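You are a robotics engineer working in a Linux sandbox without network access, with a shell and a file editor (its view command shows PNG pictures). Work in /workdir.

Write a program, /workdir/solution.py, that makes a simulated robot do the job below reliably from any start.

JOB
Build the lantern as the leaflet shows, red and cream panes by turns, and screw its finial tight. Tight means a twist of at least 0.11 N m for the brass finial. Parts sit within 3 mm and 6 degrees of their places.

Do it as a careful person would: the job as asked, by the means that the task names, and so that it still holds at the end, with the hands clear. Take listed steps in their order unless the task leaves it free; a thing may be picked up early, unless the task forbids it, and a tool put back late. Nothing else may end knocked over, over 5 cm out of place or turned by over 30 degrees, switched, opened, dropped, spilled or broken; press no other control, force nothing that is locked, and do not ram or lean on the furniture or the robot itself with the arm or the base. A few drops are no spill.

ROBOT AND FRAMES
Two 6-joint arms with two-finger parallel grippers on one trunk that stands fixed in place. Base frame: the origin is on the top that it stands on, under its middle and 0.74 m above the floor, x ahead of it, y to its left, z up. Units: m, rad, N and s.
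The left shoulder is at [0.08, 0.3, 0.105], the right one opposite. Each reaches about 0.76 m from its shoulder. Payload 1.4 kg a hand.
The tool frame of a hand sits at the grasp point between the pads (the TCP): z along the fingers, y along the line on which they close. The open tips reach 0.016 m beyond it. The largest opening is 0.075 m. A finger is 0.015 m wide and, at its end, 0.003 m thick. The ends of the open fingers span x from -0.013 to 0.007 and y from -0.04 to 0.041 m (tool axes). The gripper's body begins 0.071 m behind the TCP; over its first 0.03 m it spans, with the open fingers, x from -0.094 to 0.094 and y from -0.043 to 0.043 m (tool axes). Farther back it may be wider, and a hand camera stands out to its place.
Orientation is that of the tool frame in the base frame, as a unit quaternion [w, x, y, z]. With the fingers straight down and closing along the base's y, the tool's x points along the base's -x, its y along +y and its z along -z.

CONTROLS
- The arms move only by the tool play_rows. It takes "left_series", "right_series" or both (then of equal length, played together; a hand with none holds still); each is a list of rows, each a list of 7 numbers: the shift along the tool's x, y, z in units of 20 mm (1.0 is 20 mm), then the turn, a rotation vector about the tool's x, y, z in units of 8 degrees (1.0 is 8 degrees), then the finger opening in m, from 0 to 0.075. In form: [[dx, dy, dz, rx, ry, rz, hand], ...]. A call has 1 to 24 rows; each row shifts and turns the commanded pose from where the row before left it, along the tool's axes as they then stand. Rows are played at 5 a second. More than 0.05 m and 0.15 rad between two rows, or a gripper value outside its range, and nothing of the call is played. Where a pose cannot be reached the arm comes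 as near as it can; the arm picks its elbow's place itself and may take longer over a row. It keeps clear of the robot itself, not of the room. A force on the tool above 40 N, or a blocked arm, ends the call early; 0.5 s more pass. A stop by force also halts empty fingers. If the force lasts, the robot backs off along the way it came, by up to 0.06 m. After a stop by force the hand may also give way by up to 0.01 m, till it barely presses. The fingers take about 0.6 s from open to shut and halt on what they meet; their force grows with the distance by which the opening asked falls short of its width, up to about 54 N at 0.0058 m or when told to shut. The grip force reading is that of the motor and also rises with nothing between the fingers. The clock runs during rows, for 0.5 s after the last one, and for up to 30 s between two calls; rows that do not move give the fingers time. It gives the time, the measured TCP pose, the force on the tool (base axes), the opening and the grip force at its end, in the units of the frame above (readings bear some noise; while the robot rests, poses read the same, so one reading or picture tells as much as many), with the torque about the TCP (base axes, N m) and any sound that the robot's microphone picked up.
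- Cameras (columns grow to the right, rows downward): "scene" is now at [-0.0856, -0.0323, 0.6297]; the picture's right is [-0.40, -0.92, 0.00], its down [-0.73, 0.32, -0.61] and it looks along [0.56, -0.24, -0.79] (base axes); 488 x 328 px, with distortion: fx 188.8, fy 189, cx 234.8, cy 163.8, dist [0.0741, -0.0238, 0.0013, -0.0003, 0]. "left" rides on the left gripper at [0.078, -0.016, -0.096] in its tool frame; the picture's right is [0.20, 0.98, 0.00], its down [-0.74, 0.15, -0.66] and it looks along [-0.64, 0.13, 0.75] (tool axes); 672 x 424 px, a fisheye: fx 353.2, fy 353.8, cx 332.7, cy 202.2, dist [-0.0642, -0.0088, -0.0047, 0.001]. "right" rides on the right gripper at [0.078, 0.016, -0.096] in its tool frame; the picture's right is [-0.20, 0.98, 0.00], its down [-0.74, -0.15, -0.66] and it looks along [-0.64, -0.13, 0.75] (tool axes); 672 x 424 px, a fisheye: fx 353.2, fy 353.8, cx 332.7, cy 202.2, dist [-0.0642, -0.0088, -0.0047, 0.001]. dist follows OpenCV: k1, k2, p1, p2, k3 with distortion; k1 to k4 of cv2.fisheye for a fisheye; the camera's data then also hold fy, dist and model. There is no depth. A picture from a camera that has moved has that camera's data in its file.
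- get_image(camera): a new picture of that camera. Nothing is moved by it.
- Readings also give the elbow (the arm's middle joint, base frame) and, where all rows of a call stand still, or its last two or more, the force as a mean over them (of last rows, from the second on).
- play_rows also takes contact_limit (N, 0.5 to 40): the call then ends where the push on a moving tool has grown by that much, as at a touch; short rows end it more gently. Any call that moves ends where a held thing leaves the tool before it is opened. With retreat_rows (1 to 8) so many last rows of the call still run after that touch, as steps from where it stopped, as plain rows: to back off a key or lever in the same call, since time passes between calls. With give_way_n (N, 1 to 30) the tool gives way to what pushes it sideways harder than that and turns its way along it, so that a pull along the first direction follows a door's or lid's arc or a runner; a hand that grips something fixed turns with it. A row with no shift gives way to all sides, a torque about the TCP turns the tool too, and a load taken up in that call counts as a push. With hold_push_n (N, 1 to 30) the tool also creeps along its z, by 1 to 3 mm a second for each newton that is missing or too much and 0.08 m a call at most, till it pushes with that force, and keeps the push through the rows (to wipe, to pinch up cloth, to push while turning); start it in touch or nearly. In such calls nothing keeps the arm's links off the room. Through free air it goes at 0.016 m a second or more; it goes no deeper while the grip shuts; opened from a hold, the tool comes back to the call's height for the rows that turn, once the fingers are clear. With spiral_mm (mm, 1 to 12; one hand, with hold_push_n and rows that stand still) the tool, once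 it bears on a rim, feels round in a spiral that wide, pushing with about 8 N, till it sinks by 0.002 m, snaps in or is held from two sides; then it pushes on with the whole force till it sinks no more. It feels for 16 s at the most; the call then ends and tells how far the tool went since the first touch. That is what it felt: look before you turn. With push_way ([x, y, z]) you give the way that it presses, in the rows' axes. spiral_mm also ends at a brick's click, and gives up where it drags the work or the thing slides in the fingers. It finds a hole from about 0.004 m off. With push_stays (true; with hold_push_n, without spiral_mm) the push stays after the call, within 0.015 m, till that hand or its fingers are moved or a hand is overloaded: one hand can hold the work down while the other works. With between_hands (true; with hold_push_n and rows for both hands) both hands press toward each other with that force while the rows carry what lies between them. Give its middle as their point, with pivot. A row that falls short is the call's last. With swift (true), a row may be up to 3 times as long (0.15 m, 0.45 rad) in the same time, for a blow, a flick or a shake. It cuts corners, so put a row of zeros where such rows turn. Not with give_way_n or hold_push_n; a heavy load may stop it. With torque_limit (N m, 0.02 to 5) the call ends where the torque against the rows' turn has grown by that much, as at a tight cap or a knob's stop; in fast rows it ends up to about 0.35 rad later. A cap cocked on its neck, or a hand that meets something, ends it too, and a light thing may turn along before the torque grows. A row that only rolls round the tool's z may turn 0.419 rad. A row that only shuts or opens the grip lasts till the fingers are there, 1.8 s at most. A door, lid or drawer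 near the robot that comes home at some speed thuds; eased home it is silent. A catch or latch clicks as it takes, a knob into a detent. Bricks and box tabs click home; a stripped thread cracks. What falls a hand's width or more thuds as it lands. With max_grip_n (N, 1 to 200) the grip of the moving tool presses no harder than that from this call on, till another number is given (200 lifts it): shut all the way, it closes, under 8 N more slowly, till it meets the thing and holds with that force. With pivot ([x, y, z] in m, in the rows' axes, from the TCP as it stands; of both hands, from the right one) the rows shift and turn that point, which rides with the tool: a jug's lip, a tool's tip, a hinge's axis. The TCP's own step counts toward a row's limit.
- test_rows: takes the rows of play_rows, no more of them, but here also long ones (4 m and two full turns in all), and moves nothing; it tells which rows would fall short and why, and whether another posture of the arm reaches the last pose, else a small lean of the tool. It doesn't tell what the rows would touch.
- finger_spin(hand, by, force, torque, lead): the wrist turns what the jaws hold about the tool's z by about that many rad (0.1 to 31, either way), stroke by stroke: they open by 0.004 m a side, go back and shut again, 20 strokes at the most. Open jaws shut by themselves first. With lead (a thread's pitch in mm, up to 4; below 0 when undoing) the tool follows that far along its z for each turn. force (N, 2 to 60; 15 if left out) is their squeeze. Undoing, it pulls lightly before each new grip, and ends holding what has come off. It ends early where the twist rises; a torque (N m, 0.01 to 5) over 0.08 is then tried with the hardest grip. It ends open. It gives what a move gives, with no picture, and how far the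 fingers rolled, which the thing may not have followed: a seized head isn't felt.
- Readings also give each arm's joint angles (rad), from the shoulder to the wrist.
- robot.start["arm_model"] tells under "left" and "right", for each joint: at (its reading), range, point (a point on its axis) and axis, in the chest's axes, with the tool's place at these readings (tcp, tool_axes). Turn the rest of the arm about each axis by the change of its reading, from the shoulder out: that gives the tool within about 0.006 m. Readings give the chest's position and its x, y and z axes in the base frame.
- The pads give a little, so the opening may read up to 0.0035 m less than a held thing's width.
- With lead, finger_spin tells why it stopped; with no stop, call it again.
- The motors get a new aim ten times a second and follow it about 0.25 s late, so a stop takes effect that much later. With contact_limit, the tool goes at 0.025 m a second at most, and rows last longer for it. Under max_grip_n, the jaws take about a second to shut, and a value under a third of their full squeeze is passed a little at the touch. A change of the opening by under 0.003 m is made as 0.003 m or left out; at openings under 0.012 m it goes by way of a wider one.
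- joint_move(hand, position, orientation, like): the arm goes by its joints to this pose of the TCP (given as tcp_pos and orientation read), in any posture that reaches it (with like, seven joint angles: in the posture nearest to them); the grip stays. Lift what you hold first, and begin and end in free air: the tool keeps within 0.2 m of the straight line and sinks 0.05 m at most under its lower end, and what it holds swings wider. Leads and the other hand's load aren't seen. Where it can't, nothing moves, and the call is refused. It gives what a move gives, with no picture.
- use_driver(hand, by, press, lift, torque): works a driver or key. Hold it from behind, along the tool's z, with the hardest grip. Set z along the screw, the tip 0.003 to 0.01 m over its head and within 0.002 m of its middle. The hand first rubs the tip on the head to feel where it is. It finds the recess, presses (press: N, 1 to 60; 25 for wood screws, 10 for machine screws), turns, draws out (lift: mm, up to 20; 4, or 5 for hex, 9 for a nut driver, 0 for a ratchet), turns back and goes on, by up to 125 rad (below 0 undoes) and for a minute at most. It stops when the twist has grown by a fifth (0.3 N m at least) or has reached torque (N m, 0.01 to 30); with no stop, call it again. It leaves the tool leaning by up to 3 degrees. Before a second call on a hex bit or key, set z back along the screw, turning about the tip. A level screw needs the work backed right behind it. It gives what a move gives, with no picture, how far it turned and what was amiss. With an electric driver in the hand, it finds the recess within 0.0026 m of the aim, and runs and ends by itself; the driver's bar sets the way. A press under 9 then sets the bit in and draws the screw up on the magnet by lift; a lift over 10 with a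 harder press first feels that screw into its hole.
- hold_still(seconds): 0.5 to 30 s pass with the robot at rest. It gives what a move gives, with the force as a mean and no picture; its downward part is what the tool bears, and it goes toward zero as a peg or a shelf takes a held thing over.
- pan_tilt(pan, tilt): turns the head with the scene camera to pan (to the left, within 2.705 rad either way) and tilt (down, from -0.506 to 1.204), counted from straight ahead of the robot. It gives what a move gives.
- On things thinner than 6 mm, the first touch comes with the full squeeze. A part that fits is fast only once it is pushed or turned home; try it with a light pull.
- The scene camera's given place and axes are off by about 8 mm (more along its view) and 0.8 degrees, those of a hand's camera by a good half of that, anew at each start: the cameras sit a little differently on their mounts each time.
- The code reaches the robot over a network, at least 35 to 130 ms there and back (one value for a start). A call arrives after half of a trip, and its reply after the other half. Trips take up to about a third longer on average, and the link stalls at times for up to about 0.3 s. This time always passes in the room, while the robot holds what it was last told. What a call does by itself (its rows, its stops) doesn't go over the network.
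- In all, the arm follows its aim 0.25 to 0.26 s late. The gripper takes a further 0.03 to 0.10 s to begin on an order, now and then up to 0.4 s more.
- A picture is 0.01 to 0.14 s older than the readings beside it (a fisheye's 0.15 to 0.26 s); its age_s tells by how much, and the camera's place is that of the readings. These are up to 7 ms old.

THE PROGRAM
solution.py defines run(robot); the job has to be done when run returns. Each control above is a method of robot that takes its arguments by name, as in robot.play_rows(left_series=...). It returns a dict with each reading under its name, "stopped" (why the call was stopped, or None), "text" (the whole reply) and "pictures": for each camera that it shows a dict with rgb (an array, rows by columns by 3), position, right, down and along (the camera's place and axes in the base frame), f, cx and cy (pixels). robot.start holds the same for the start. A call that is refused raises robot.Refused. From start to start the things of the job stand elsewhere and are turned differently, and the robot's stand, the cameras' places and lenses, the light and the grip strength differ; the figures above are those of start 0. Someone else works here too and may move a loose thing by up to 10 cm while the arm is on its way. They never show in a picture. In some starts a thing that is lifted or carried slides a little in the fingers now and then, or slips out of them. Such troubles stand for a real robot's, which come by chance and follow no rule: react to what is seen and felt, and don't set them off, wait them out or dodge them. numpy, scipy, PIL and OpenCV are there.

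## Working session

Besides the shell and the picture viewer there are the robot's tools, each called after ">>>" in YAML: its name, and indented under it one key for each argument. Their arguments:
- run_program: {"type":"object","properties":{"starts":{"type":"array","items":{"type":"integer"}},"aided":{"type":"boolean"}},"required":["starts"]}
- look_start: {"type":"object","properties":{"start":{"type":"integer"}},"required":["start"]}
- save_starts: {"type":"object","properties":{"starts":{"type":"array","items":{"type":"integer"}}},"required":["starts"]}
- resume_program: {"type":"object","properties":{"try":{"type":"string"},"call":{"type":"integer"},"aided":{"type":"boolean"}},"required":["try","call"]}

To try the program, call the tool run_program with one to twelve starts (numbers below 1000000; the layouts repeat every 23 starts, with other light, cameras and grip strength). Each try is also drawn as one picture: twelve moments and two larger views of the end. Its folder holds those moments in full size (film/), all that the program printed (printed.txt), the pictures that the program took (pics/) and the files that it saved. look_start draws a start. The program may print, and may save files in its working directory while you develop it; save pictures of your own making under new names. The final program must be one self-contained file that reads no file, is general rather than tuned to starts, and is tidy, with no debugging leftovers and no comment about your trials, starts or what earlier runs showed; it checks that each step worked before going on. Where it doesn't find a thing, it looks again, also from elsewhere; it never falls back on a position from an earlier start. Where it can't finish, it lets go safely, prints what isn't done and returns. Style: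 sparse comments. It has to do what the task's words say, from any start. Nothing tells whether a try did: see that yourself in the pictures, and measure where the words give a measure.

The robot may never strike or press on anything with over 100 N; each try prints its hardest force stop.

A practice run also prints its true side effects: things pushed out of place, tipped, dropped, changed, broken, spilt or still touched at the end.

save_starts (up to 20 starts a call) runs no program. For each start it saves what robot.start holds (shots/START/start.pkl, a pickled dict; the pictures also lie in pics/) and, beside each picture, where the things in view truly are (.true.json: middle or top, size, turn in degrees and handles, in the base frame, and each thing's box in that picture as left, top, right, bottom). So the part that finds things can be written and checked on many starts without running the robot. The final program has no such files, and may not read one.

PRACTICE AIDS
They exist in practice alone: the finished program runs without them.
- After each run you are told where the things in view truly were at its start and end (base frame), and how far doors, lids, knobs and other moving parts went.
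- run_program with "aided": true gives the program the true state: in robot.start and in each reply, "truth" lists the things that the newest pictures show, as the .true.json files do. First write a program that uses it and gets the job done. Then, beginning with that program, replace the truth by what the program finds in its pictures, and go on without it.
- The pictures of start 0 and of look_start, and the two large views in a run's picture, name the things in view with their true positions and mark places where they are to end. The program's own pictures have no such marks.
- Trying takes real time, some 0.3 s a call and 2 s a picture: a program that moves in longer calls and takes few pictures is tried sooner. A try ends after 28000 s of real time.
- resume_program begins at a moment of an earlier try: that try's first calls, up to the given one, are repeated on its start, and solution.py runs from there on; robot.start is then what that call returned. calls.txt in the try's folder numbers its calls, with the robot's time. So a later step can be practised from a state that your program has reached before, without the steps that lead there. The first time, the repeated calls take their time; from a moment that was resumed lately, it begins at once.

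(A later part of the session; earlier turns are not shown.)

>>> run_program:
  starts: [44,45,52,55,56,58]

```text
start 44: the simulator could not run this start; take another

start 45: the simulator could not run this start; take another

start 52: the simulator could not run this start; take another

start 55: the program ran to its end; ended at 1879 s after 1073 calls; force stops 0; side effects: none; picture: runs/054_start55/film.png
truly, at the start (base frame, m): lantern base middle [0.26, -0.334, 0.016], turned 90.0 degrees; electric candle middle [0.414, -0.599, 0.033], turned 24.0 degrees; lantern post middle [0.207, -0.031, 0.075], turned -90.0 degrees; red silk pane middle [0.227, -0.482, 0.069], turned -90.0 degrees; lantern post middle [0.207, -0.077, 0.075], turned -90.0 degrees; cream silk pane middle [0.362, -0.482, 0.069], turned -90.0 degrees; lantern post middle [0.207, -0.123, 0.075], turned -90.0 degrees; red silk pane middle [0.272, -0.482, 0.069], turned -90.0 degrees; lantern post middle [0.253, -0.031, 0.075], turned -90.0 degrees; cream silk pane middle [0.407, -0.482, 0.069], turned -90.0 degrees; lantern post middle [0.253, -0.077, 0.075], turned -90.0 degrees; red silk pane middle [0.317, -0.482, 0.069], turned -90.0 degrees; lantern post middle [0.253, -0.123, 0.075], turned -90.0 degrees; cream silk pane middle [0.452, -0.482, 0.069], turned -90.0 degrees; lantern roof middle [0.387, -0.08, 0.034], turned -101.0 degrees; brass finial middle [0.328, -0.586, 0.012], turned -70.0 degrees
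truly, at the end (base frame, m): lantern base middle [0.337, -0.314, 0.016], turned 117.0 degrees; electric candle middle [0.337, -0.314, 0.051], turned -7.0 degrees; lantern post middle [0.298, -0.374, 0.092], turned -163.0 degrees; red silk pane middle [0.283, -0.342, 0.084], turned -63.0 degrees; lantern post middle [0.371, -0.378, 0.092], turned 178.0 degrees; cream silk pane middle [0.285, -0.28, 0.084], turned 57.0 degrees; red silk pane middle [0.339, -0.251, 0.084], turned -3.0 degrees; lantern post middle [0.265, -0.31, 0.092], turned -153.0 degrees; cream silk pane middle [0.334, -0.372, 0.084], turned -3.0 degrees; lantern post middle [0.304, -0.25, 0.092], turned -109.0 degrees; red silk pane middle [0.39, -0.348, 0.084], turned 58.0 degrees; lantern post middle [0.376, -0.253, 0.092], turned -108.0 degrees; lantern roof middle [0.337, -0.314, 0.187], turned -123.0 degrees; brass finial middle [0.337, -0.314, 0.232], turned 155.0 degrees; model leg middle [0.319, 0.248, 0.033], turned -90.0 degrees; model leg middle [0.271, 0.248, 0.033], turned -90.0 degrees
Setback: the candle is not where it was.
The lantern is built and its finial is tight.
t1878 c1073

start 56: the simulator could not run this start; take another

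start 58: the simulator could not run this start; take another
```

View /workdir/runs/054_start55/film.png

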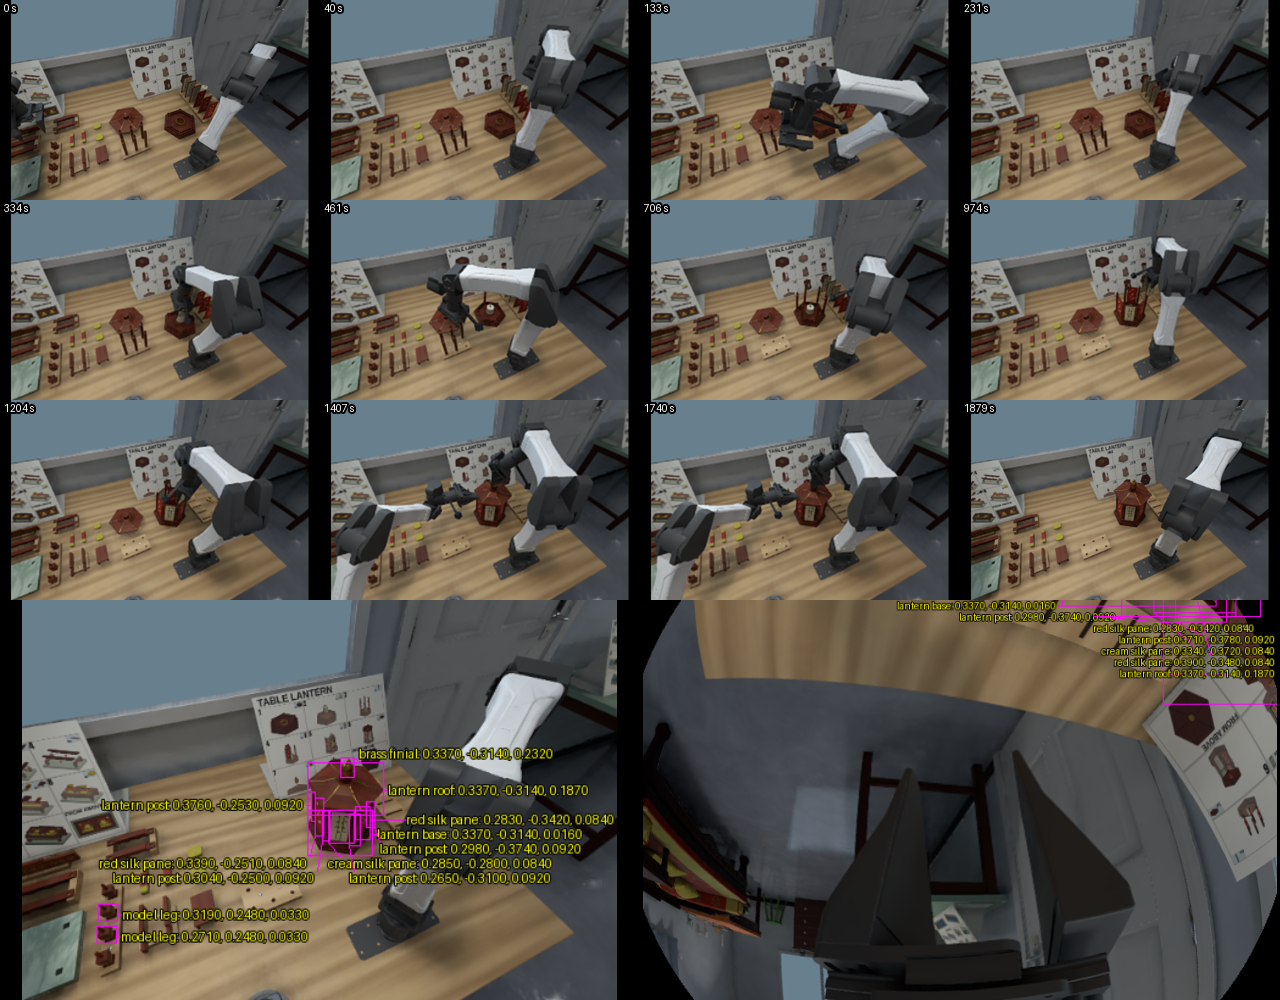

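```bash
cd /workdir; cat tools/brief.py | head -30; grep -v "^  \(lantern\|rack\|held\|see\|roof\)" runs/054_start55/trace.txt | cut -c1-150 | head -230
```

```text
import sys,re,glob
# one line per step: taps, notable events
for d in sys.argv[1:]:
  for f in sorted(glob.glob('/workdir/runs/%s*/trace.txt'%d)):
    print('==',f.split('/')[-2]); out=[]; cur=None
    for l in open(f):
        l=l.rstrip()
        if l.startswith('TAKE'):
            cur=[l.split()[1][:4],0,0,l.split()[-1]]; out.append(cur)
        elif cur and l.startswith('  lower') and ' False' in l and not cur[2]: cur[1]+=1
        elif cur and l.startswith('  lower') and ' True' in l: cur[2]=1
        elif cur and 'steer failed' in l: cur.append('S')
        elif l.startswith('   [') and 'torque grew' not in l or l.startswith('!'): out.append([l[:170]])
        elif l.startswith('base ['): out.append(['\n'+l])
    print(' '.join(('%s%d%s'%(o[0],o[1],''.join(o[4:])) if len(o)>1 else '\n'+o[0]+'\n') for o in out).replace('\n\n','\n'))
* survey t10 c6
TAKE candle [ 406.2 -596. ] tilt 16 h 0.040 w 38 lean 0 t71 c42
  taken  0.0365 16.1
 PUT t98 c51
   [put candle 118.1] stopped in row 7 (right hand): the held thing left the tool; the commanded pose is now the measured one
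  DONE the candle is not where it was no truth
! Lost('the candle is not where it was') t120 c54 < work:2655 build_frame:2473 fill:2416 install:2397 put:2293 bring:2236 travel:1651 check_grip:1658
* regain t120 c54
  locate base  [ 0.5  1.2 -0.3  0.1  0.1  0.1] None no truth
  locate roof  [ 0.1  0.   0.1 -0.  -0.1 -0.1] None no truth
  scour candle 21 33
   refine 13 [ 400. -575.   19.] -> [ 391.2 -574.7   20.4] lean 90.2 0.63
   refine 13 [ 508. -200.   19.] -> [ 526.5 -192.8   18.1] lean 89.8 0.38
   refine 13 [ 388. -572.   34.] -> [ 391.3 -574.7   20.3] lean 89.8 0.63
   refine 13 [ 394.7 -572.3   26. ] -> [ 391.1 -574.6   20.4] lean 90.0 0.62
   refine 13 [ 512.2 -347.9   26. ] -> [ 511.1 -345.2   29.3] lean 62.4 0.37
   refine 17 [ 391.2 -574.7   20.4] -> [ 392.3 -574.6   19.8] lean 89.9 0.77
  locate candle  [ 53.3 -18.5 -72.7  -3.3  95.4   5.1] None no truth
  locate finial  [ 0.8  1.3 -1.8  0.  -0.   0. ] None no truth
TAKE candle [ 370.  -579.1] tilt 124 h 0.035 w 38 lean 90 t202 c90
  taken  0.0369 16.3
 SET [ 396.  -322.4   19. ] lean 90 yaw 80 t231 c100
  set  no truth t264 c112
TAKE candle [ 395.7 -321.4] tilt 56 h 0.035 w 38 lean 90 t264 c112
  taken  0.0369 16.1
 SET [ 400. -300.    0.] lean 0 yaw -30 t286 c124
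  set  no truth t312 c136
TAKE candle [ 403.4 -299.1] tilt 8 h 0.040 w 38 lean 0 t312 c136
  taken  0.0369 15.8
 PUT t327 c147
  lower [ 0.  -1.5 12.1] -> [-0.3  0.7  3.9] True F -0.8 t348 c165
  lower [ 0.1 -0.6 -0.6] -> [-0.  -0.1 -1.3] False F 3.9 t353 c169
  DONE  no truth
* draw_base_near t359 c174
TAKE base [ 253.2 -330.1] tilt 4 h 0.038 w 46 lean 0 t359 c174
  taken  0.0448 33.1
 SET [ 329.8 -309.4    0. ] lean 0 yaw 58 t376 c186
  set  no truth t398 c202
TAKE post [ 199.1 -119.5] tilt 14 h 0.133 w 13 lean 0 t398 c203
  taken  0.0118 42.1
 PUT t415 c215
  lower [ 0.1 -0.1 14.6] -> [0.5 0.8 5.6] True F -1.8 t441 c238
  lower [-0.4  1.1 -0.4] -> [ 0.5  0.7 -1. ] False F 4.1 t447 c243
  DONE  no truth
TAKE post [ 245.1 -119.3] tilt 10 h 0.133 w 13 lean 0 t453 c248
  taken  0.0118 40.4
 PUT t466 c257
  lower [ 0.1 -0.2 14.7] -> [ 0.  -0.4  6.1] True F -1.4 t486 c276
  lower [ 0.3 -0.2 -0.7] -> [ 0.1 -1.2 -1.3] False F 3.5 t492 c281
  DONE  no truth
TAKE post [198.8 -73.5] tilt 10 h 0.133 w 13 lean 0 t498 c286
  taken  0.0118 40.9
 PUT t515 c299
  lower [-0.2 -0.7 15.2] -> [-0.3  1.2  4.6] True F -0.7 t541 c318
  lower [-0.1  0.7 -0.1] -> [-0.1 -0.2 -1.4] False F 2.8 t546 c322
  DONE  no truth
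TAKE post [244.8 -73.3] tilt 10 h 0.133 w 13 lean 0 t552 c327
  taken  0.0118 43.8
 PUT t566 c336
  lower [-0.5 -1.8 16.2] -> [0.1 0.2 5.9] True F -0.3 t582 c350
  lower [ 0.1 -0.5 -0.6] -> [ 0.2 -0.2 -2.3] False F 2.8 t587 c354
  DONE  no truth
TAKE post [198.6 -27.5] tilt 10 h 0.133 w 13 lean 0 t594 c359
  taken  0.0118 41.3
 PUT t609 c370
  lower [ 0.7 -0.9 14.7] -> [0.2 0.7 6.4] True F 0.3 t632 c385
  lower [ 0.5 -0.1 -0.4] -> [ 0.5  0.1 -0.8] False F 3.4 t636 c388
  DONE  no truth
TAKE post [244.6 -27.3] tilt 10 h 0.133 w 13 lean 0 t642 c393
  taken  0.0118 40.7
 PUT t659 c405
  lower [ 0.4 -2.3 16.5] -> [-0.1  1.3  5.2] True F -1.0 t680 c420
  lower [0.1 1.  0.2] -> [-0.4  0.5  0.4] False F 4.1 t685 c423
  DONE  no truth
TAKE pane [ 220.4 -478.2] tilt 15 h 0.114 w 5 lean 0 t691 c428
  taken  0.0042 53.8
 PUT t709 c437
   foot 95 -1.0
  lower [ 1.1 -1.2 16.7] -> [-0.1  0.7  7.4] True F -0.7 t732 c458
  lower [0.4 0.1 0.9] -> [-0.1 -0.2 -0.3] False F 3.6 t737 c462
  DONE  no truth
TAKE pane [ 265.5 -479.1] tilt 10 h 0.122 w 5 lean 0 t751 c468
  taken  0.0042 54.2
 PUT t763 c476
   foot 100 -0.7
  lower [ 0.3 -0.9 16.1] -> [-0.1  1.6  6. ] True F 0.7 t802 c497
  lower [-0.9  1.3  1. ] -> [-0.1  1.6  0.3] False F 3.0 t807 c501
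  DONE  no truth
TAKE pane [ 310.9 -479.2] tilt 15 h 0.114 w 5 lean 0 t820 c507
  taken  0.0042 53.6
 PUT t840 c516
   foot 105 -1.0
  lower [-0.6  0.2 15.4] -> [0.3 0.6 8. ] True F -0.8 t873 c540
  lower [-0.4  0.8  0.3] -> [-0.1  0.6 -0.9] False F 2.7 t879 c545
  DONE  no truth
TAKE pane [ 355.9 -478.2] tilt 10 h 0.122 w 5 lean 0 t893 c551
  taken  0.0042 53.9
 PUT t912 c563
   foot 110 -1.5
  lower [-1.1 -0.8 15.9] -> [-0.2  0.3  7.9] True F -0.4 t946 c584
  lower [-0.1 -0.3  0.7] -> [-0.6 -0.2  0.2] False F 2.7 t950 c587
  DONE  no truth
TAKE pane [ 400.3 -478.5] tilt 15 h 0.114 w 5 lean 0 t964 c593
  taken  0.0042 54.4
 PUT t983 c606
   foot 115 -1.5
  lower [-0.4 -1.  17.1] -> [0.5 1.4 6.7] True F 0.6 t1013 c632
  lower [ 0.4  2.3 -0.1] -> [ 0.7  1.6 -0.2] False F 3.5 t1018 c636
  DONE  no truth
TAKE pane [ 446.2 -478.2] tilt 15 h 0.114 w 5 lean 0 t1031 c642
  taken  0.0042 54.3
 PUT t1050 c652
   foot 120 -0.2
  lower [ 0.9 -0.2 15.8] -> [-0.6  0.5  7.5] True F -0.9 t1079 c679
  lower [-0.8  0.7  0.2] -> [-1.   0.7 -0.8] False F 3.1 t1084 c683
  DONE  no truth
* straighten_panes t1097 c689
! slants 124 [-0.25  0.    0.25  0.    0.   -4.  ] true []
! slants 131 [-0.25   0.     0.25   0.    -0.125 -0.75 ] true []
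TAKE roof [378.4 -76. ] tilt 20 h 0.056 w 30 lean 0 t1213 c730
  taken  0.0293 54.3
 PUT t1228 c741
  lower [ 0.3  1.4 16.2] -> [ 0.3 -1.6  4.9] True F -1.9 t1248 c754
  lower [-0.  -2.1  1.8] -> [ 0.5 -3.4  0.6] False F 1.6 t1256 c761
  DONE  no truth
* steady_roof t1262 c767
* fetch t1267 c789
TAKE finial [ 342.  -576.5] tilt 52 h 0.017 w 25 lean 90 t1267 c789
  taken  0.0236 26.1
 PUT t1312 c800
  steer failed [-0.3 -0.  -1. ] [ -2. -31. 110.  51.  92.   2.] t1338 c819
  steer failed [0.2 0.3 1.2] [ -3. -30. 109.  53.  92.   2.] t1351 c835
  lower [-0.4  1.9  5.8] -> [ 0.1 -3.7 -0.7] True F -1.3 t1353 c838
  DONE  no truth
* screw_finial t1359 c843
  gap 6.4 0.66/58 [] t1366 c846
  gap 5.2 0.74/65 [] t1438 c875
  gap 4.3 0.73/63 [] t1511 c908
  gap 3.3 0.71/63 [] t1585 c941
  gap 2.0 0.65/63 [] t1660 c973
  gap 1.0 0.65/63 [] t1734 c1006
  gap 0.0 0.60/63 [] t1831 c1044
   [screw_finial 1843.2] stopped in row 6 (right hand): the torque grew by the amount asked; the commanded pose is now the measured one
  stroke (54, -42, 0.5) True t1846 c1053
  gap 0.3 0.57/65 [] t1847 c1055
   [screw_finial 1856.0] stopped in row 7 (right hand): the torque grew by the amount asked; the commanded pose is now the measured one
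  stroke (54, -42, 0.5) True t1859 c1065
* stand_down t1861 c1066
no base
```

```bash
cd /workdir; cat src/a_geom.py src/b_vision.py
```

```text
"""Builds the table lantern: candle, six posts, red panes, cream panes, roof, finial.

The right hand does the work. Every part is placed by fitting a model of it to
pictures, since the arm's own readings are off by several millimetres and degrees.
"""
import collections
import contextlib
import copy
import functools
import itertools

import cv2
import numpy as np
from scipy.ndimage import gaussian_filter, map_coordinates
from scipy.optimize import least_squares
from scipy.spatial.transform import Rotation

MM = 1e-3
DEG = np.pi / 180
X, Y, Z = np.eye(3)


# ---------------------------------------------------------------- rigid motions

def unit(v):
    v = np.asarray(v, float)
    return v / (np.linalg.norm(v, axis=-1, keepdims=True) + 1e-15)


def length(v):
    return float(np.linalg.norm(v))


def skew(v):
    return np.array([[0, -v[2], v[1]], [v[2], 0, -v[0]], [-v[1], v[0], 0.0]])


def rot(v):
    return cv2.Rodrigues(np.array(v, float))[0]


def rotvec(r):
    return Rotation.from_matrix(r[:3, :3]).as_rotvec()


def pose(p=(0, 0, 0), r=None):
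    t = np.eye(4)
    t[:3, 3] = p
    if r is not None:
        t[:3, :3] = r
    return t


def flat(x, y, yaw=0.0, z=0.0):
    return pose((x, y, z), rot(Z * yaw))


def inv(t):
    return pose(-t[:3, :3].T @ t[:3, 3], t[:3, :3].T)


def apply(t, points):
    return np.asarray(points) @ t[:3, :3].T + t[:3, 3]


def shifted(t, d):
    return pose(d) @ t


def nudged(t, d):
    """The pose shifted by d[:3] and turned by d[3:], in its own axes."""
    return t @ pose(d[:3], rot(d[3:]))


def gap(a, b):
    """The nudge that takes pose a to pose b."""
    d = inv(a) @ b
    return np.r_[d[:3, 3], rotvec(d)]


def turned(t, v, about):
    return pose(about) @ pose(r=rot(v)) @ pose(-np.asarray(about)) @ t


def swing(a, b):
    """The smallest turn that takes direction a to direction b."""
    axis = np.cross(a, b)
    return unit(axis) * np.arctan2(length(axis), np.dot(a, b))


def wrap(a, period=2 * np.pi):
    return (a + period / 2) % period - period / 2


def heading(v):
    return float(np.arctan2(v[1], v[0]))


def bearing(a):
    return np.array([np.cos(a), np.sin(a), 0.0])


def lean(t):
    return float(np.arccos(np.clip(t[2, 2], -1, 1)))


def hand_axes(yaw, tilt=0.0):
    """Fingers down, then tilted towards the heading yaw; the camera is behind."""
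    return rot(Z * yaw) @ rot(-Y * tilt) @ np.diag([-1.0, 1.0, -1.0])


# ---------------------------------------------------------------- arm kinematics

JOINT_RANGE = np.array([[-2.583, 3.019], [-1.536, 2.059], [0.035, 3.054],
                        [-1.536, 1.536], [0.035, 3.107], [-2.059, 2.059]])
SIGN = {"right": 1.0, "left": -1.0}
UPPER_ARM, FOREARM, WRIST = 0.264, np.array([-0.06, 0.0, 0.245]), 0.074
HAND = np.array([0.044, 0.0, 0.1663])


def shoulder(side):
    return np.array([0.06, -0.3 * SIGN[side], 0.105])


def chain(side, q):
    """The tool's pose, a point on each joint's axis, and the axes."""
    s = SIGN[side]
    r1 = rot(Z * s * q[0])
    p1 = shoulder(side)
    p2 = p1 + r1[:, 0] * 0.02
    p3 = p2 + r1 @ rot(Y * q[1])[:, 2] * UPPER_ARM
    p4 = p3 + r1 @ rot(Y * (q[1] + q[2])) @ FOREARM
    r4 = r1 @ rot(Y * (q[1] + q[2] + q[3]))
    p5 = p4 + r4[:, 2] * WRIST
    r6 = r4 @ rot(X * s * (q[4] - np.pi / 2)) @ rot(Z * s * q[5])
    axes = np.array([s * Z, r1[:, 1], r1[:, 1], r1[:, 1], s * r4[:, 0], s * r6[:, 2]])
    return pose(p5 + r6 @ HAND, r6), np.array([p1, p2, p3, p4, p5, p5]), axes


def forward(side, q):
    return chain(side, q)[0]


def inverse(side, t):
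    """Joint angles for a tool pose, and how far they stay within their ranges."""
    s = SIGN[side]
    w = t[:3, 3] - t[:3, :3] @ HAND - shoulder(side)
    a = heading(w)
    m = rot(-Z * a) @ t[:3, :3]
    sway = np.arcsin(np.clip(m[1, 2], -1, 1))
    pitch = np.arctan2(m[0, 2], m[2, 2]) % (2 * np.pi)
    roll = heading(((rot(Y * pitch) @ rot(-X * sway)).T @ m)[:, 0])
    u = np.hypot(w[0], w[1]) - 0.02 - WRIST * np.sin(pitch)
    v = w[2] - WRIST * np.cos(pitch)
    fore = length(FOREARM)
    c = (u * u + v * v - UPPER_ARM ** 2 - fore ** 2) / (2 * UPPER_ARM * fore)
    bend = np.arccos(np.clip(c, -1, 1))
    q2 = np.arctan2(u, v) - np.arctan2(fore * np.sin(bend), UPPER_ARM + fore * np.cos(bend))
    q3 = bend + np.arctan2(-FOREARM[0], FOREARM[2])
    q = np.array([s * a, q2, q3, pitch - q2 - q3, np.pi / 2 - s * sway, s * roll])
    room = min((q - JOINT_RANGE[:, 0]).min(), (JOINT_RANGE[:, 1] - q).min(), 2 * (0.96 - c))
    return q, room


def bearing_from(side, p):
    return heading(np.asarray(p)[:2] - shoulder(side)[:2])


def radius_from(side, p):
    return length(np.asarray(p)[:2] - shoulder(side)[:2])


# ---------------------------------------------------------------- pictures

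def ramp(x, low, high):
    return np.clip((x - low) / (high - low), 0, 1)


# Pictures are balanced to give the table this colour. Materials then go by the log of red over green,
# the log of green over blue, and the brightness.
TABLE_COLOUR = np.array([112.0, 91.0, 68.0])
TINTS = {
    "wood": lambda u, v, b: ramp(u, 0.33, 0.47),
    "brass": lambda u, v, b: ramp(v - u, 0.25, 0.5) * ramp(b, 20, 35),
    "white": lambda u, v, b: ramp(u + v, 0.34, 0.24) * ramp(b, 45, 70),
    "red": lambda u, v, b: ramp(u - v, 0.55, 0.8),
}


class Picture:
    def __init__(self, data):
        self.rgb = np.asarray(data["rgb"], np.float32)
        self.soft = cv2.GaussianBlur(self.rgb, (0, 0), 0.6)
        u, _, v = np.linalg.svd(np.array([data["right"], data["down"], data["along"]], float).T)
        self.read = pose(data["position"], u @ v)
        self.pose = self.read
        self.f = np.array([data["f"], data.get("fy", data["f"])], float)
        self.c = np.array([data["cx"], data["cy"]], float)
        self.k = np.r_[np.asarray(data.get("dist", []), float), np.zeros(5)][:5]
        self.fisheye = data.get("model") == "fisheye"
        self.size = np.array(self.rgb.shape[1::-1])
        self.blind = np.zeros(self.rgb.shape[:2], np.uint8)
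        self.tints = {}

    def balance(self, gains):
        self.rgb, self.soft, self.tints = self.rgb * np.float32(gains), self.soft * np.float32(gains), {}

    def tint(self, name):
        """How much each pixel looks like a material, from 0 to 1."""
        if name not in self.tints:
            r, g, b = np.moveaxis(np.log(self.soft + 4), -1, 0)
            self.tints[name] = TINTS[name](r - g, g - b, self.soft.max(2)).astype(np.float32)
        return self.tints[name]

    def pixels(self, c):
        """Pixels of points given in the camera's axes."""
        k = self.k
        if self.fisheye:
            r = np.hypot(c[..., 0], c[..., 1]) + 1e-12
            t = np.minimum(np.arctan2(r, c[..., 2]), 1.35)
            s = t * t
            m = c[..., :2] * (t * (1 + s * (k[0] + s * (k[1] + s * (k[2] + s * k[3])))) / r)[..., None]
        else:
            x, y = (c[..., i] / np.maximum(c[..., 2], 1e-3) for i in (0, 1))
            s = np.minimum(x * x + y * y, 3.0)
            g = 1 + s * (k[0] + s * (k[1] + s * k[4]))
            m = np.stack([x * g + 2 * k[2] * x * y + k[3] * (s + 2 * x * x),
                          y * g + 2 * k[3] * x * y + k[2] * (s + 2 * y * y)], -1)
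        return m * self.f + self.c

    def project(self, points):
        return self.pixels(apply(inv(self.pose), points))

    def rays(self, uv):
        """Unit rays through pixels, in the camera's axes."""
        uv = np.asarray(uv, float)
        m = (uv - self.c) / self.f
        for _ in range(25):
            if self.fisheye:
                t = np.linalg.norm(m, axis=-1, keepdims=True)
                c = np.concatenate([unit(m) * np.sin(t), np.cos(t)], -1)
            else:
                c = unit(np.concatenate([m, np.ones_like(m[..., :1])], -1))
            m = m + 0.8 * (uv - self.pixels(c)) / self.f
        return c

    def project_at(self, poses, points):
        t = inv(self.pose) @ np.asarray(poses)
        return self.pixels(points @ t[:, :3, :3].transpose(0, 2, 1) + t[:, None, :3, 3])

    def on_level(self, uv, z):
        d = self.rays(uv) @ self.pose[:3, :3].T
        return self.pose[:3, 3] + d * ((z - self.pose[2, 3]) / np.minimum(d[..., 2], -1e-3))[..., None]

    def usable(self, uv, border=4):
        inside = ((uv > border) & (uv < self.size - 1 - border)).all(-1)
        if self.fisheye:
            inside &= np.linalg.norm(uv - self.c, axis=-1) < 0.49 * self.size[0]
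        i = np.clip(np.rint(uv), 0, self.size - 1).astype(int)
        return inside & (self.blind[i[..., 1], i[..., 0]] == 0)

    def sample(self, uv, image=None):
        image = self.soft if image is None else image
        m = np.ascontiguousarray(uv, np.float32).reshape(-1, 2)
        count = len(m)
        m = np.vstack([m, np.zeros((-count % 512 + 512, 2), np.float32)]).reshape(-1, 512, 2)
        out = cv2.remap(image, m, None, cv2.INTER_LINEAR, borderMode=cv2.BORDER_REPLICATE)
        return out.reshape((-1,) + image.shape[2:])[:count].reshape(uv.shape[:-1] + image.shape[2:])


# ---------------------------------------------------------------- models and their fit

# Colour steps across an edge, seen from its inner side to its outer side.
BRIGHTER = np.array([0.33, 0.33, 0.33])
GREENER = np.array([0.0, 1.0, 0.0])
BLUER = np.array([-0.5, 0.0, 1.3])
REDDER = np.array([1.5, -1.0, -0.5])
TO_BRASS = np.array([-0.1, 1.2, -0.6])
ANY = np.zeros(3)
OUTER, HEAD, SILK = 1, 2, 3


def marks_of(points, along, outward, step, tag):
    """Rows of point, direction, outer side, colour step and tag."""
    n = len(points)
    return np.hstack([np.broadcast_to(a, (n, 3)) for a in (points, along, outward, step)] + [np.full((n, 1), tag)])


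def spaced(a, b, count):
    a, b = np.asarray(a, float), np.asarray(b, float)
    return a + (b - a) * (np.arange(count)[:, None] + 0.5) / count


class Model:
    """Edges to look for, convex solids that hide them, balls (x, y, z, radius) for its bulk, and points of a tint."""

    def __init__(self, tint="wood"):
        self.marks = np.zeros((0, 13))
        self.contours = []
        self.solids = []
        self.balls = np.zeros((0, 4))
        self.tint, self.tinted = tint, np.zeros((0, 3))

    def line(self, a, b, outward, step, count, tag=0):
        self.marks = np.vstack([self.marks, marks_of(spaced(a, b, count), unit(np.subtract(b, a)), outward, step, tag)])

    def circle(self, centre, r, step, count, tag=0, outward=None):
        a = np.arange(count) * 2 * np.pi / count
        out = np.c_[np.cos(a), np.sin(a), 0 * a]
        rows = marks_of(np.asarray(centre) + r * out, np.cross(Z, out), out if outward is None else outward, step, tag)
        self.marks = np.vstack([self.marks, rows])

    def round(self, r0, z0, r1, z1, step, count, tag=0):
        """The outline of a cone or cylinder about the z axis."""
        r, z = spaced((r0, z0), (r1, z1), count).T
        slope = (r1 - r0) / (z1 - z0)

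        def contour(eye):
            c = (r + slope * (eye[2] - z)) / max(length(eye[:2]), 1e-6)
            ok = np.tile(np.abs(c) < 0.95, 2)
            a = heading(eye) + np.outer([-1, 1], np.arccos(c.clip(-1, 1))).ravel()
            out = np.c_[np.cos(a), np.sin(a), 0 * a]
            points = out * np.tile(r, 2)[:, None] + np.outer(np.tile(z, 2), Z)
            return marks_of(points, unit(Z + slope * out), out, step, tag)[ok]

        self.contours.append(contour)

    def rim(self, r, z, below, above, step, count, tag=0):
        """A round edge between faces with (r, z) normals, which counts where just one of them is seen."""
        a = np.arange(count) * 2 * np.pi / count
        out = np.c_[np.cos(a), np.sin(a), 0 * a]
        points, faces = out * r + z * Z, [out * n[0] + Z * n[1] for n in (below, above)]
        rows = marks_of(points, np.cross(Z, out), sum(faces), step, tag)
        self.contours.append(lambda eye: rows[np.prod([((eye - points) * n).sum(1) for n in faces], 0) < 0])

    def lathe(self, profile, step, spacing):
        """A solid turned about the z axis, from (r, z) points in mm that go up its side."""
        p = np.array([(0, profile[0][1])] + profile + [(0, profile[-1][1])]) * MM
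        normals = unit(np.diff(p, axis=0)[:, ::-1] * [1, -1])
        for (r0, z0), (r1, z1), below, above in zip(p[1:], p[2:], normals, normals[1:]):
            if below[0] * above[1] - below[1] * above[0] > 0:
                self.rim(r0, z0, below, above, step, 4 + int(r0 / 0.0004), OUTER)
            if z1 > z0:
                self.round(r0, z0, r1, z1, step, 1 + int((z1 - z0) / spacing), OUTER)
                self.prism((0, 0), r0, z0, r1, z1, 16 if max(r0, r1) > 0.005 else 8)

    def rod(self, a, b, r, step, count, tag=0):
        points, along = np.tile(spaced(a, b, count), (2, 1)), unit(np.subtract(b, a))
        sides = np.repeat([-1.0, 1.0], count)[:, None]

        def contour(eye):
            out = unit(np.cross(along, eye - points)) * sides
            return marks_of(points + r * out, along, out, step, tag)

        self.contours.append(contour)

    def crease(self, a, b, face, other, step, count, tag=0):
        """An edge between two faces, which counts where just one of them is seen."""
        rows = marks_of(spaced(a, b, count), unit(np.subtract(b, a)), np.add(face, other), step, tag)
        self.contours.append(lambda eye: rows[:count * int(np.dot(face, eye - a) * np.dot(other, eye - a) < 0)])

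    def prism(self, centre, r0, z0, r1, z1, sides=12):
        a = (np.arange(sides) + 0.5) * 2 * np.pi / sides
        c = np.cos(np.pi / sides)

        def walls(r, slope):
            n = np.c_[np.cos(a), np.sin(a), np.full(sides, -slope)]
            return np.c_[n, n[:, :2] @ np.asarray(centre)[:2] + r * c - slope * z0] / np.hypot(1, slope)

        slope = (r1 - r0) / (z1 - z0) * c
        bounds = [walls(max(r0, r1), 0.0)] * int(abs(slope) > 1)
        self.solids.append(np.vstack([walls(r0, slope), *bounds, [0, 0, 1, z1], [0, 0, -1, -z0]]))

    def box(self, low, high, t=np.eye(4)):
        self.solids.append(box_solid(low, high, t))

    def include(self, other, t):
        def contour(eye):
            m = other.seen_from(apply(inv(t), eye))
            return np.hstack([apply(t, m[:, :3]), m[:, 3:6] @ t[:3, :3].T, m[:, 6:9] @ t[:3, :3].T, m[:, 9:]])

        self.contours.append(contour)
        self.solids += [moved_solid(s, t) for s in other.solids]
        return self

    @property
    def middle(self):
        return Z * (self.tinted[:, 2].min() + self.tinted[:, 2].max()) / 2

    def seen_from(self, eye):
        return np.vstack([self.marks] + [contour(eye) for contour in self.contours])


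def strung(a, b, count, radius=0.0):
    t = np.arange(count)[:, None] / (count - 1)
    return np.hstack([np.asarray(a) * (1 - t) + np.asarray(b) * t, np.full((count, 1), radius)])


def moved_balls(balls, t):
    return np.c_[apply(t, balls[:, :3]), balls[:, 3]]


def box_solid(low, high, t=np.eye(4)):
    return moved_solid(np.c_[np.vstack([np.eye(3), -np.eye(3)]), np.r_[high, -np.asarray(low)]], t)


def moved_solid(planes, t):
    n = planes[:, :3] @ t[:3, :3].T
    return np.c_[n, planes[:, 3] + n @ t[:3, 3]]


def hidden(points, eye, solids, grow=-0.0003):
    out = np.zeros(len(points), bool)
    d = eye - points
    for s in solids:
        k = d @ s[:, :3].T
        k[np.abs(k) < 1e-12] = 1e-12
        t = (s[:, 3] + grow - points @ s[:, :3].T) / k
        out |= np.where(k < 0, t, 0).max(1).clip(0) < np.where(k > 0, t, 1).min(1).clip(None, 1)
    return out


def find_edges(pic, uv, normal, step, reach):
    """For each mark the offset along its normal of the best colour step, and its strength."""
    s = np.arange(-reach - 1.5, reach + 1.51, 0.5)
    along = normal[:, ::-1] * [1, -1]
    grid = (uv[:, None, None] + normal[:, None, None] * s[None, :, None, None]
            + along[:, None, None] * np.array([-1.2, 0, 1.2])[None, None, :, None])
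    v = pic.sample(grid).mean(2)
    rise = v[:, 4:] - v[:, :-4]
    signed = np.abs(step).sum(1) > 0
    g = np.where(signed[:, None], (rise * step[:, None]).sum(2), np.linalg.norm(rise, axis=2) * 0.6)
    s = s[2:-2]
    peak = np.zeros_like(g, bool)
    peak[:, 1:-1] = (g[:, 1:-1] >= g[:, :-2]) & (g[:, 1:-1] > g[:, 2:])
    strength = g / (6 + 0.1 * v[:, 2:-2].mean(2))
    merit = np.where(peak, np.tanh(np.maximum(strength, 0) / 2.5) * np.exp(-0.5 * (s / (0.9 * reach)) ** 2), 0)
    k = merit.argmax(1).clip(1, len(s) - 2)
    i = np.arange(len(uv))
    a, b, c = g[i, k - 1], g[i, k], g[i, k + 1]
    fine = np.clip(0.5 * (a - c) / np.minimum(a - 2 * b + c, -1e-6), -0.5, 0.5)
    return s[k] + 0.5 * fine, np.where(merit[i, k] > 0, strength[i, k], 0)


# A model's pose in the base frame, what the edges tell about it (own axes), the share of marks met and their number.
Fit = collections.namedtuple("Fit", "pose info match seen")


def outline(pic, model, t, others=()):
    """The marks of a model that a picture should show."""
    to_cam = inv(pic.pose) @ t
    eye = inv(to_cam)[:3, 3]
    marks = model.seen_from(eye)
    marks = marks[pic.usable(pic.pixels(apply(to_cam, marks[:, :3])))]
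    marks = marks[~hidden(marks[:, :3], eye, model.solids)]
    beside = marks[:, :3] + 0.0004 * unit(marks[:, 6:9])
    behind = beside + 0.004 * unit(beside - eye)
    if OUTER in marks[:, 12]:
        marks = marks[(marks[:, 12] != OUTER) | ~hidden(behind, 2 * beside - eye, model.solids, 0.0)]
    if len(others) and len(marks):
        marks = marks[~hidden(apply(t, marks[:, :3]), pic.pose[:3, 3], others, 0.0015)]
    return marks


def edge_rows(pic, marks, t, reach):
    to_cam = inv(pic.pose) @ t
    r = to_cam[:3, :3]
    c = apply(to_cam, marks[:, :3])
    uv = pic.pixels(c)
    slope = np.stack([(pic.pixels(c + 1e-5 * r[:, i]) - uv) / 1e-5 for i in range(3)], -1)
    normal = unit(np.einsum("nij,nj->ni", slope, marks[:, 3:6]))[:, ::-1] * [1, -1]
    side = np.einsum("ni,nij,nj->n", normal, slope, marks[:, 6:9])
    normal = normal * np.where(side < 0, -1, 1)[:, None]
    offset, strength = find_edges(pic, uv, normal, marks[:, 9:12], reach)
    g = np.einsum("ni,nij->nj", normal, slope)
    return np.hstack([g, np.cross(marks[:, :3], g)]), offset, strength


def fit(pics, model, guess, spread, reaches=(4, 3, 2, 2, 1.5), others=(), start=None):
    """Fits a model to the edges in pictures; spread is the guess's 6 x 6 covariance or deviations."""
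    pics = pics if isinstance(pics, (list, tuple)) else [pics]
    spread = np.asarray(spread, float)
    prior = np.linalg.inv(spread if spread.ndim == 2 else np.diag(spread ** 2 + 1e-14))
    t = guess if start is None else start
    for n, reach in enumerate(reaches):
        if n % 2 == 0:
            marks = [outline(p, model, t, others) for p in pics]
        rows = [edge_rows(p, m, t, reach) for p, m in zip(pics, marks) if len(m)]
        if not rows:
            return Fit(t, np.zeros((6, 6)), 0.0, 0)
        jac, offset, strength = (np.concatenate(a) for a in zip(*rows))
        trust = np.clip((strength - 0.35) / 1.2, 0, 1) / 0.6 ** 2
        d = np.zeros(6)
        for scale in np.geomspace(reach, max(0.5, 0.25 * reach), 5):
            w = trust / (1 + ((offset - jac @ d) / scale) ** 2) ** 2
            info = jac.T @ (jac * w[:, None])
            d = np.linalg.solve(info + prior, jac.T @ (w * offset) + prior @ gap(t, guess))
        t = nudged(t, d)
    hits = (np.abs(offset - jac @ d) < 0.8) & (strength > 0.6)
    return Fit(t, info, float(hits.mean()), len(hits))


def sweep(pic, model, poses, blur=2.0, others=(), around=None, tag=None):
    """How well the model's edges, or those with a tag, meet the picture's at each of many nearby poses."""
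    around = poses[len(poses) // 2] if around is None else around
    marks = outline(pic, model, around, others)
    marks = marks if tag is None else marks[marks[:, 12] == tag]
    if len(marks) < 8:
        return np.zeros(len(poses))
    marks = marks[::max(1, len(marks) // 160)]
    image = cv2.GaussianBlur(pic.rgb, (0, 0), blur * 0.6)
    to_cam = inv(pic.pose)
    base = apply(to_cam @ around, marks[:, :3])
    r = (to_cam @ around)[:3, :3]
    uv = pic.pixels(base)
    normal = unit(pic.pixels(base + 1e-5 * marks[:, 3:6] @ r.T) - uv)[:, ::-1] * [1, -1]
    side = ((pic.pixels(base + 1e-5 * marks[:, 6:9] @ r.T) - uv) * normal).sum(1)
    normal = normal * np.where(side < 0, -blur, blur)[:, None] * 0.75
    uv = pic.project_at(poses, marks[:, :3])
    a, b = pic.sample(uv - normal, image), pic.sample(uv + normal, image)
    signed = np.abs(marks[:, 9:12]).sum(1) > 0
    g = np.where(signed, ((b - a) * marks[:, 9:12]).sum(2), 0.4 * np.linalg.norm(b - a, axis=2))
    return (np.tanh(g / (12 + 0.1 * (a + b).mean(2))) * pic.usable(uv)).mean(1)


def spread_at(frame, deviations, t):
    """The root of the covariance of pose t, where it is uncertain along and about another frame's axes."""
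    r, p = (inv(t) @ frame)[:3, :3], (inv(t) @ frame)[:3, 3]
    return np.block([[r, skew(p) @ r], [0 * r, r]]) * deviations


def narrow_down(score, guess, frame, deviations, count):
    """The best poses round a guess, by deviations along and about a frame's axes, searched coarsely at first."""
    rng, in_frame, best, kept = np.random.default_rng(0), inv(frame) @ guess, guess, np.zeros((1, 6))
    for blur, noise in ((9, 1.2), (7, 0.5), (5, 0.25), (3.5, 0.12), (2.5, 0.06)):
        tries = np.vstack([kept, kept[np.arange(count) % len(kept)] + noise * rng.normal(size=(count, 6))])
        moves = np.tile(np.eye(4), (len(tries), 1, 1))
        moves[:, :3, 3] = (tries * deviations)[:, :3]
        moves[:, :3, :3] = Rotation.from_rotvec((tries * deviations)[:, 3:]).as_matrix()
        poses = frame @ moves @ in_frame
        order = np.argsort(0.002 * (tries ** 2).sum(1) - score(poses, blur, best))[:40]
        kept, best = tries[order], poses[order[0]]
    return poses[order]


def hunt(pic, model, guess, frame, deviations, others=(), count=2500):
    """Fits a model that may be far from its guess."""
    poses = narrow_down(lambda poses, blur, best: sweep(pic, model, poses, blur, others, best),
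                        guess, frame, deviations, count)
    root = spread_at(frame, deviations, poses[0])
    fits = [fit(pic, model, t, root @ root.T / 9, (6, 5, 4, 3, 2, 2, 1.5), others) for t in poses[:30:10]]
    return max(fits, key=lambda f: f.match)
```

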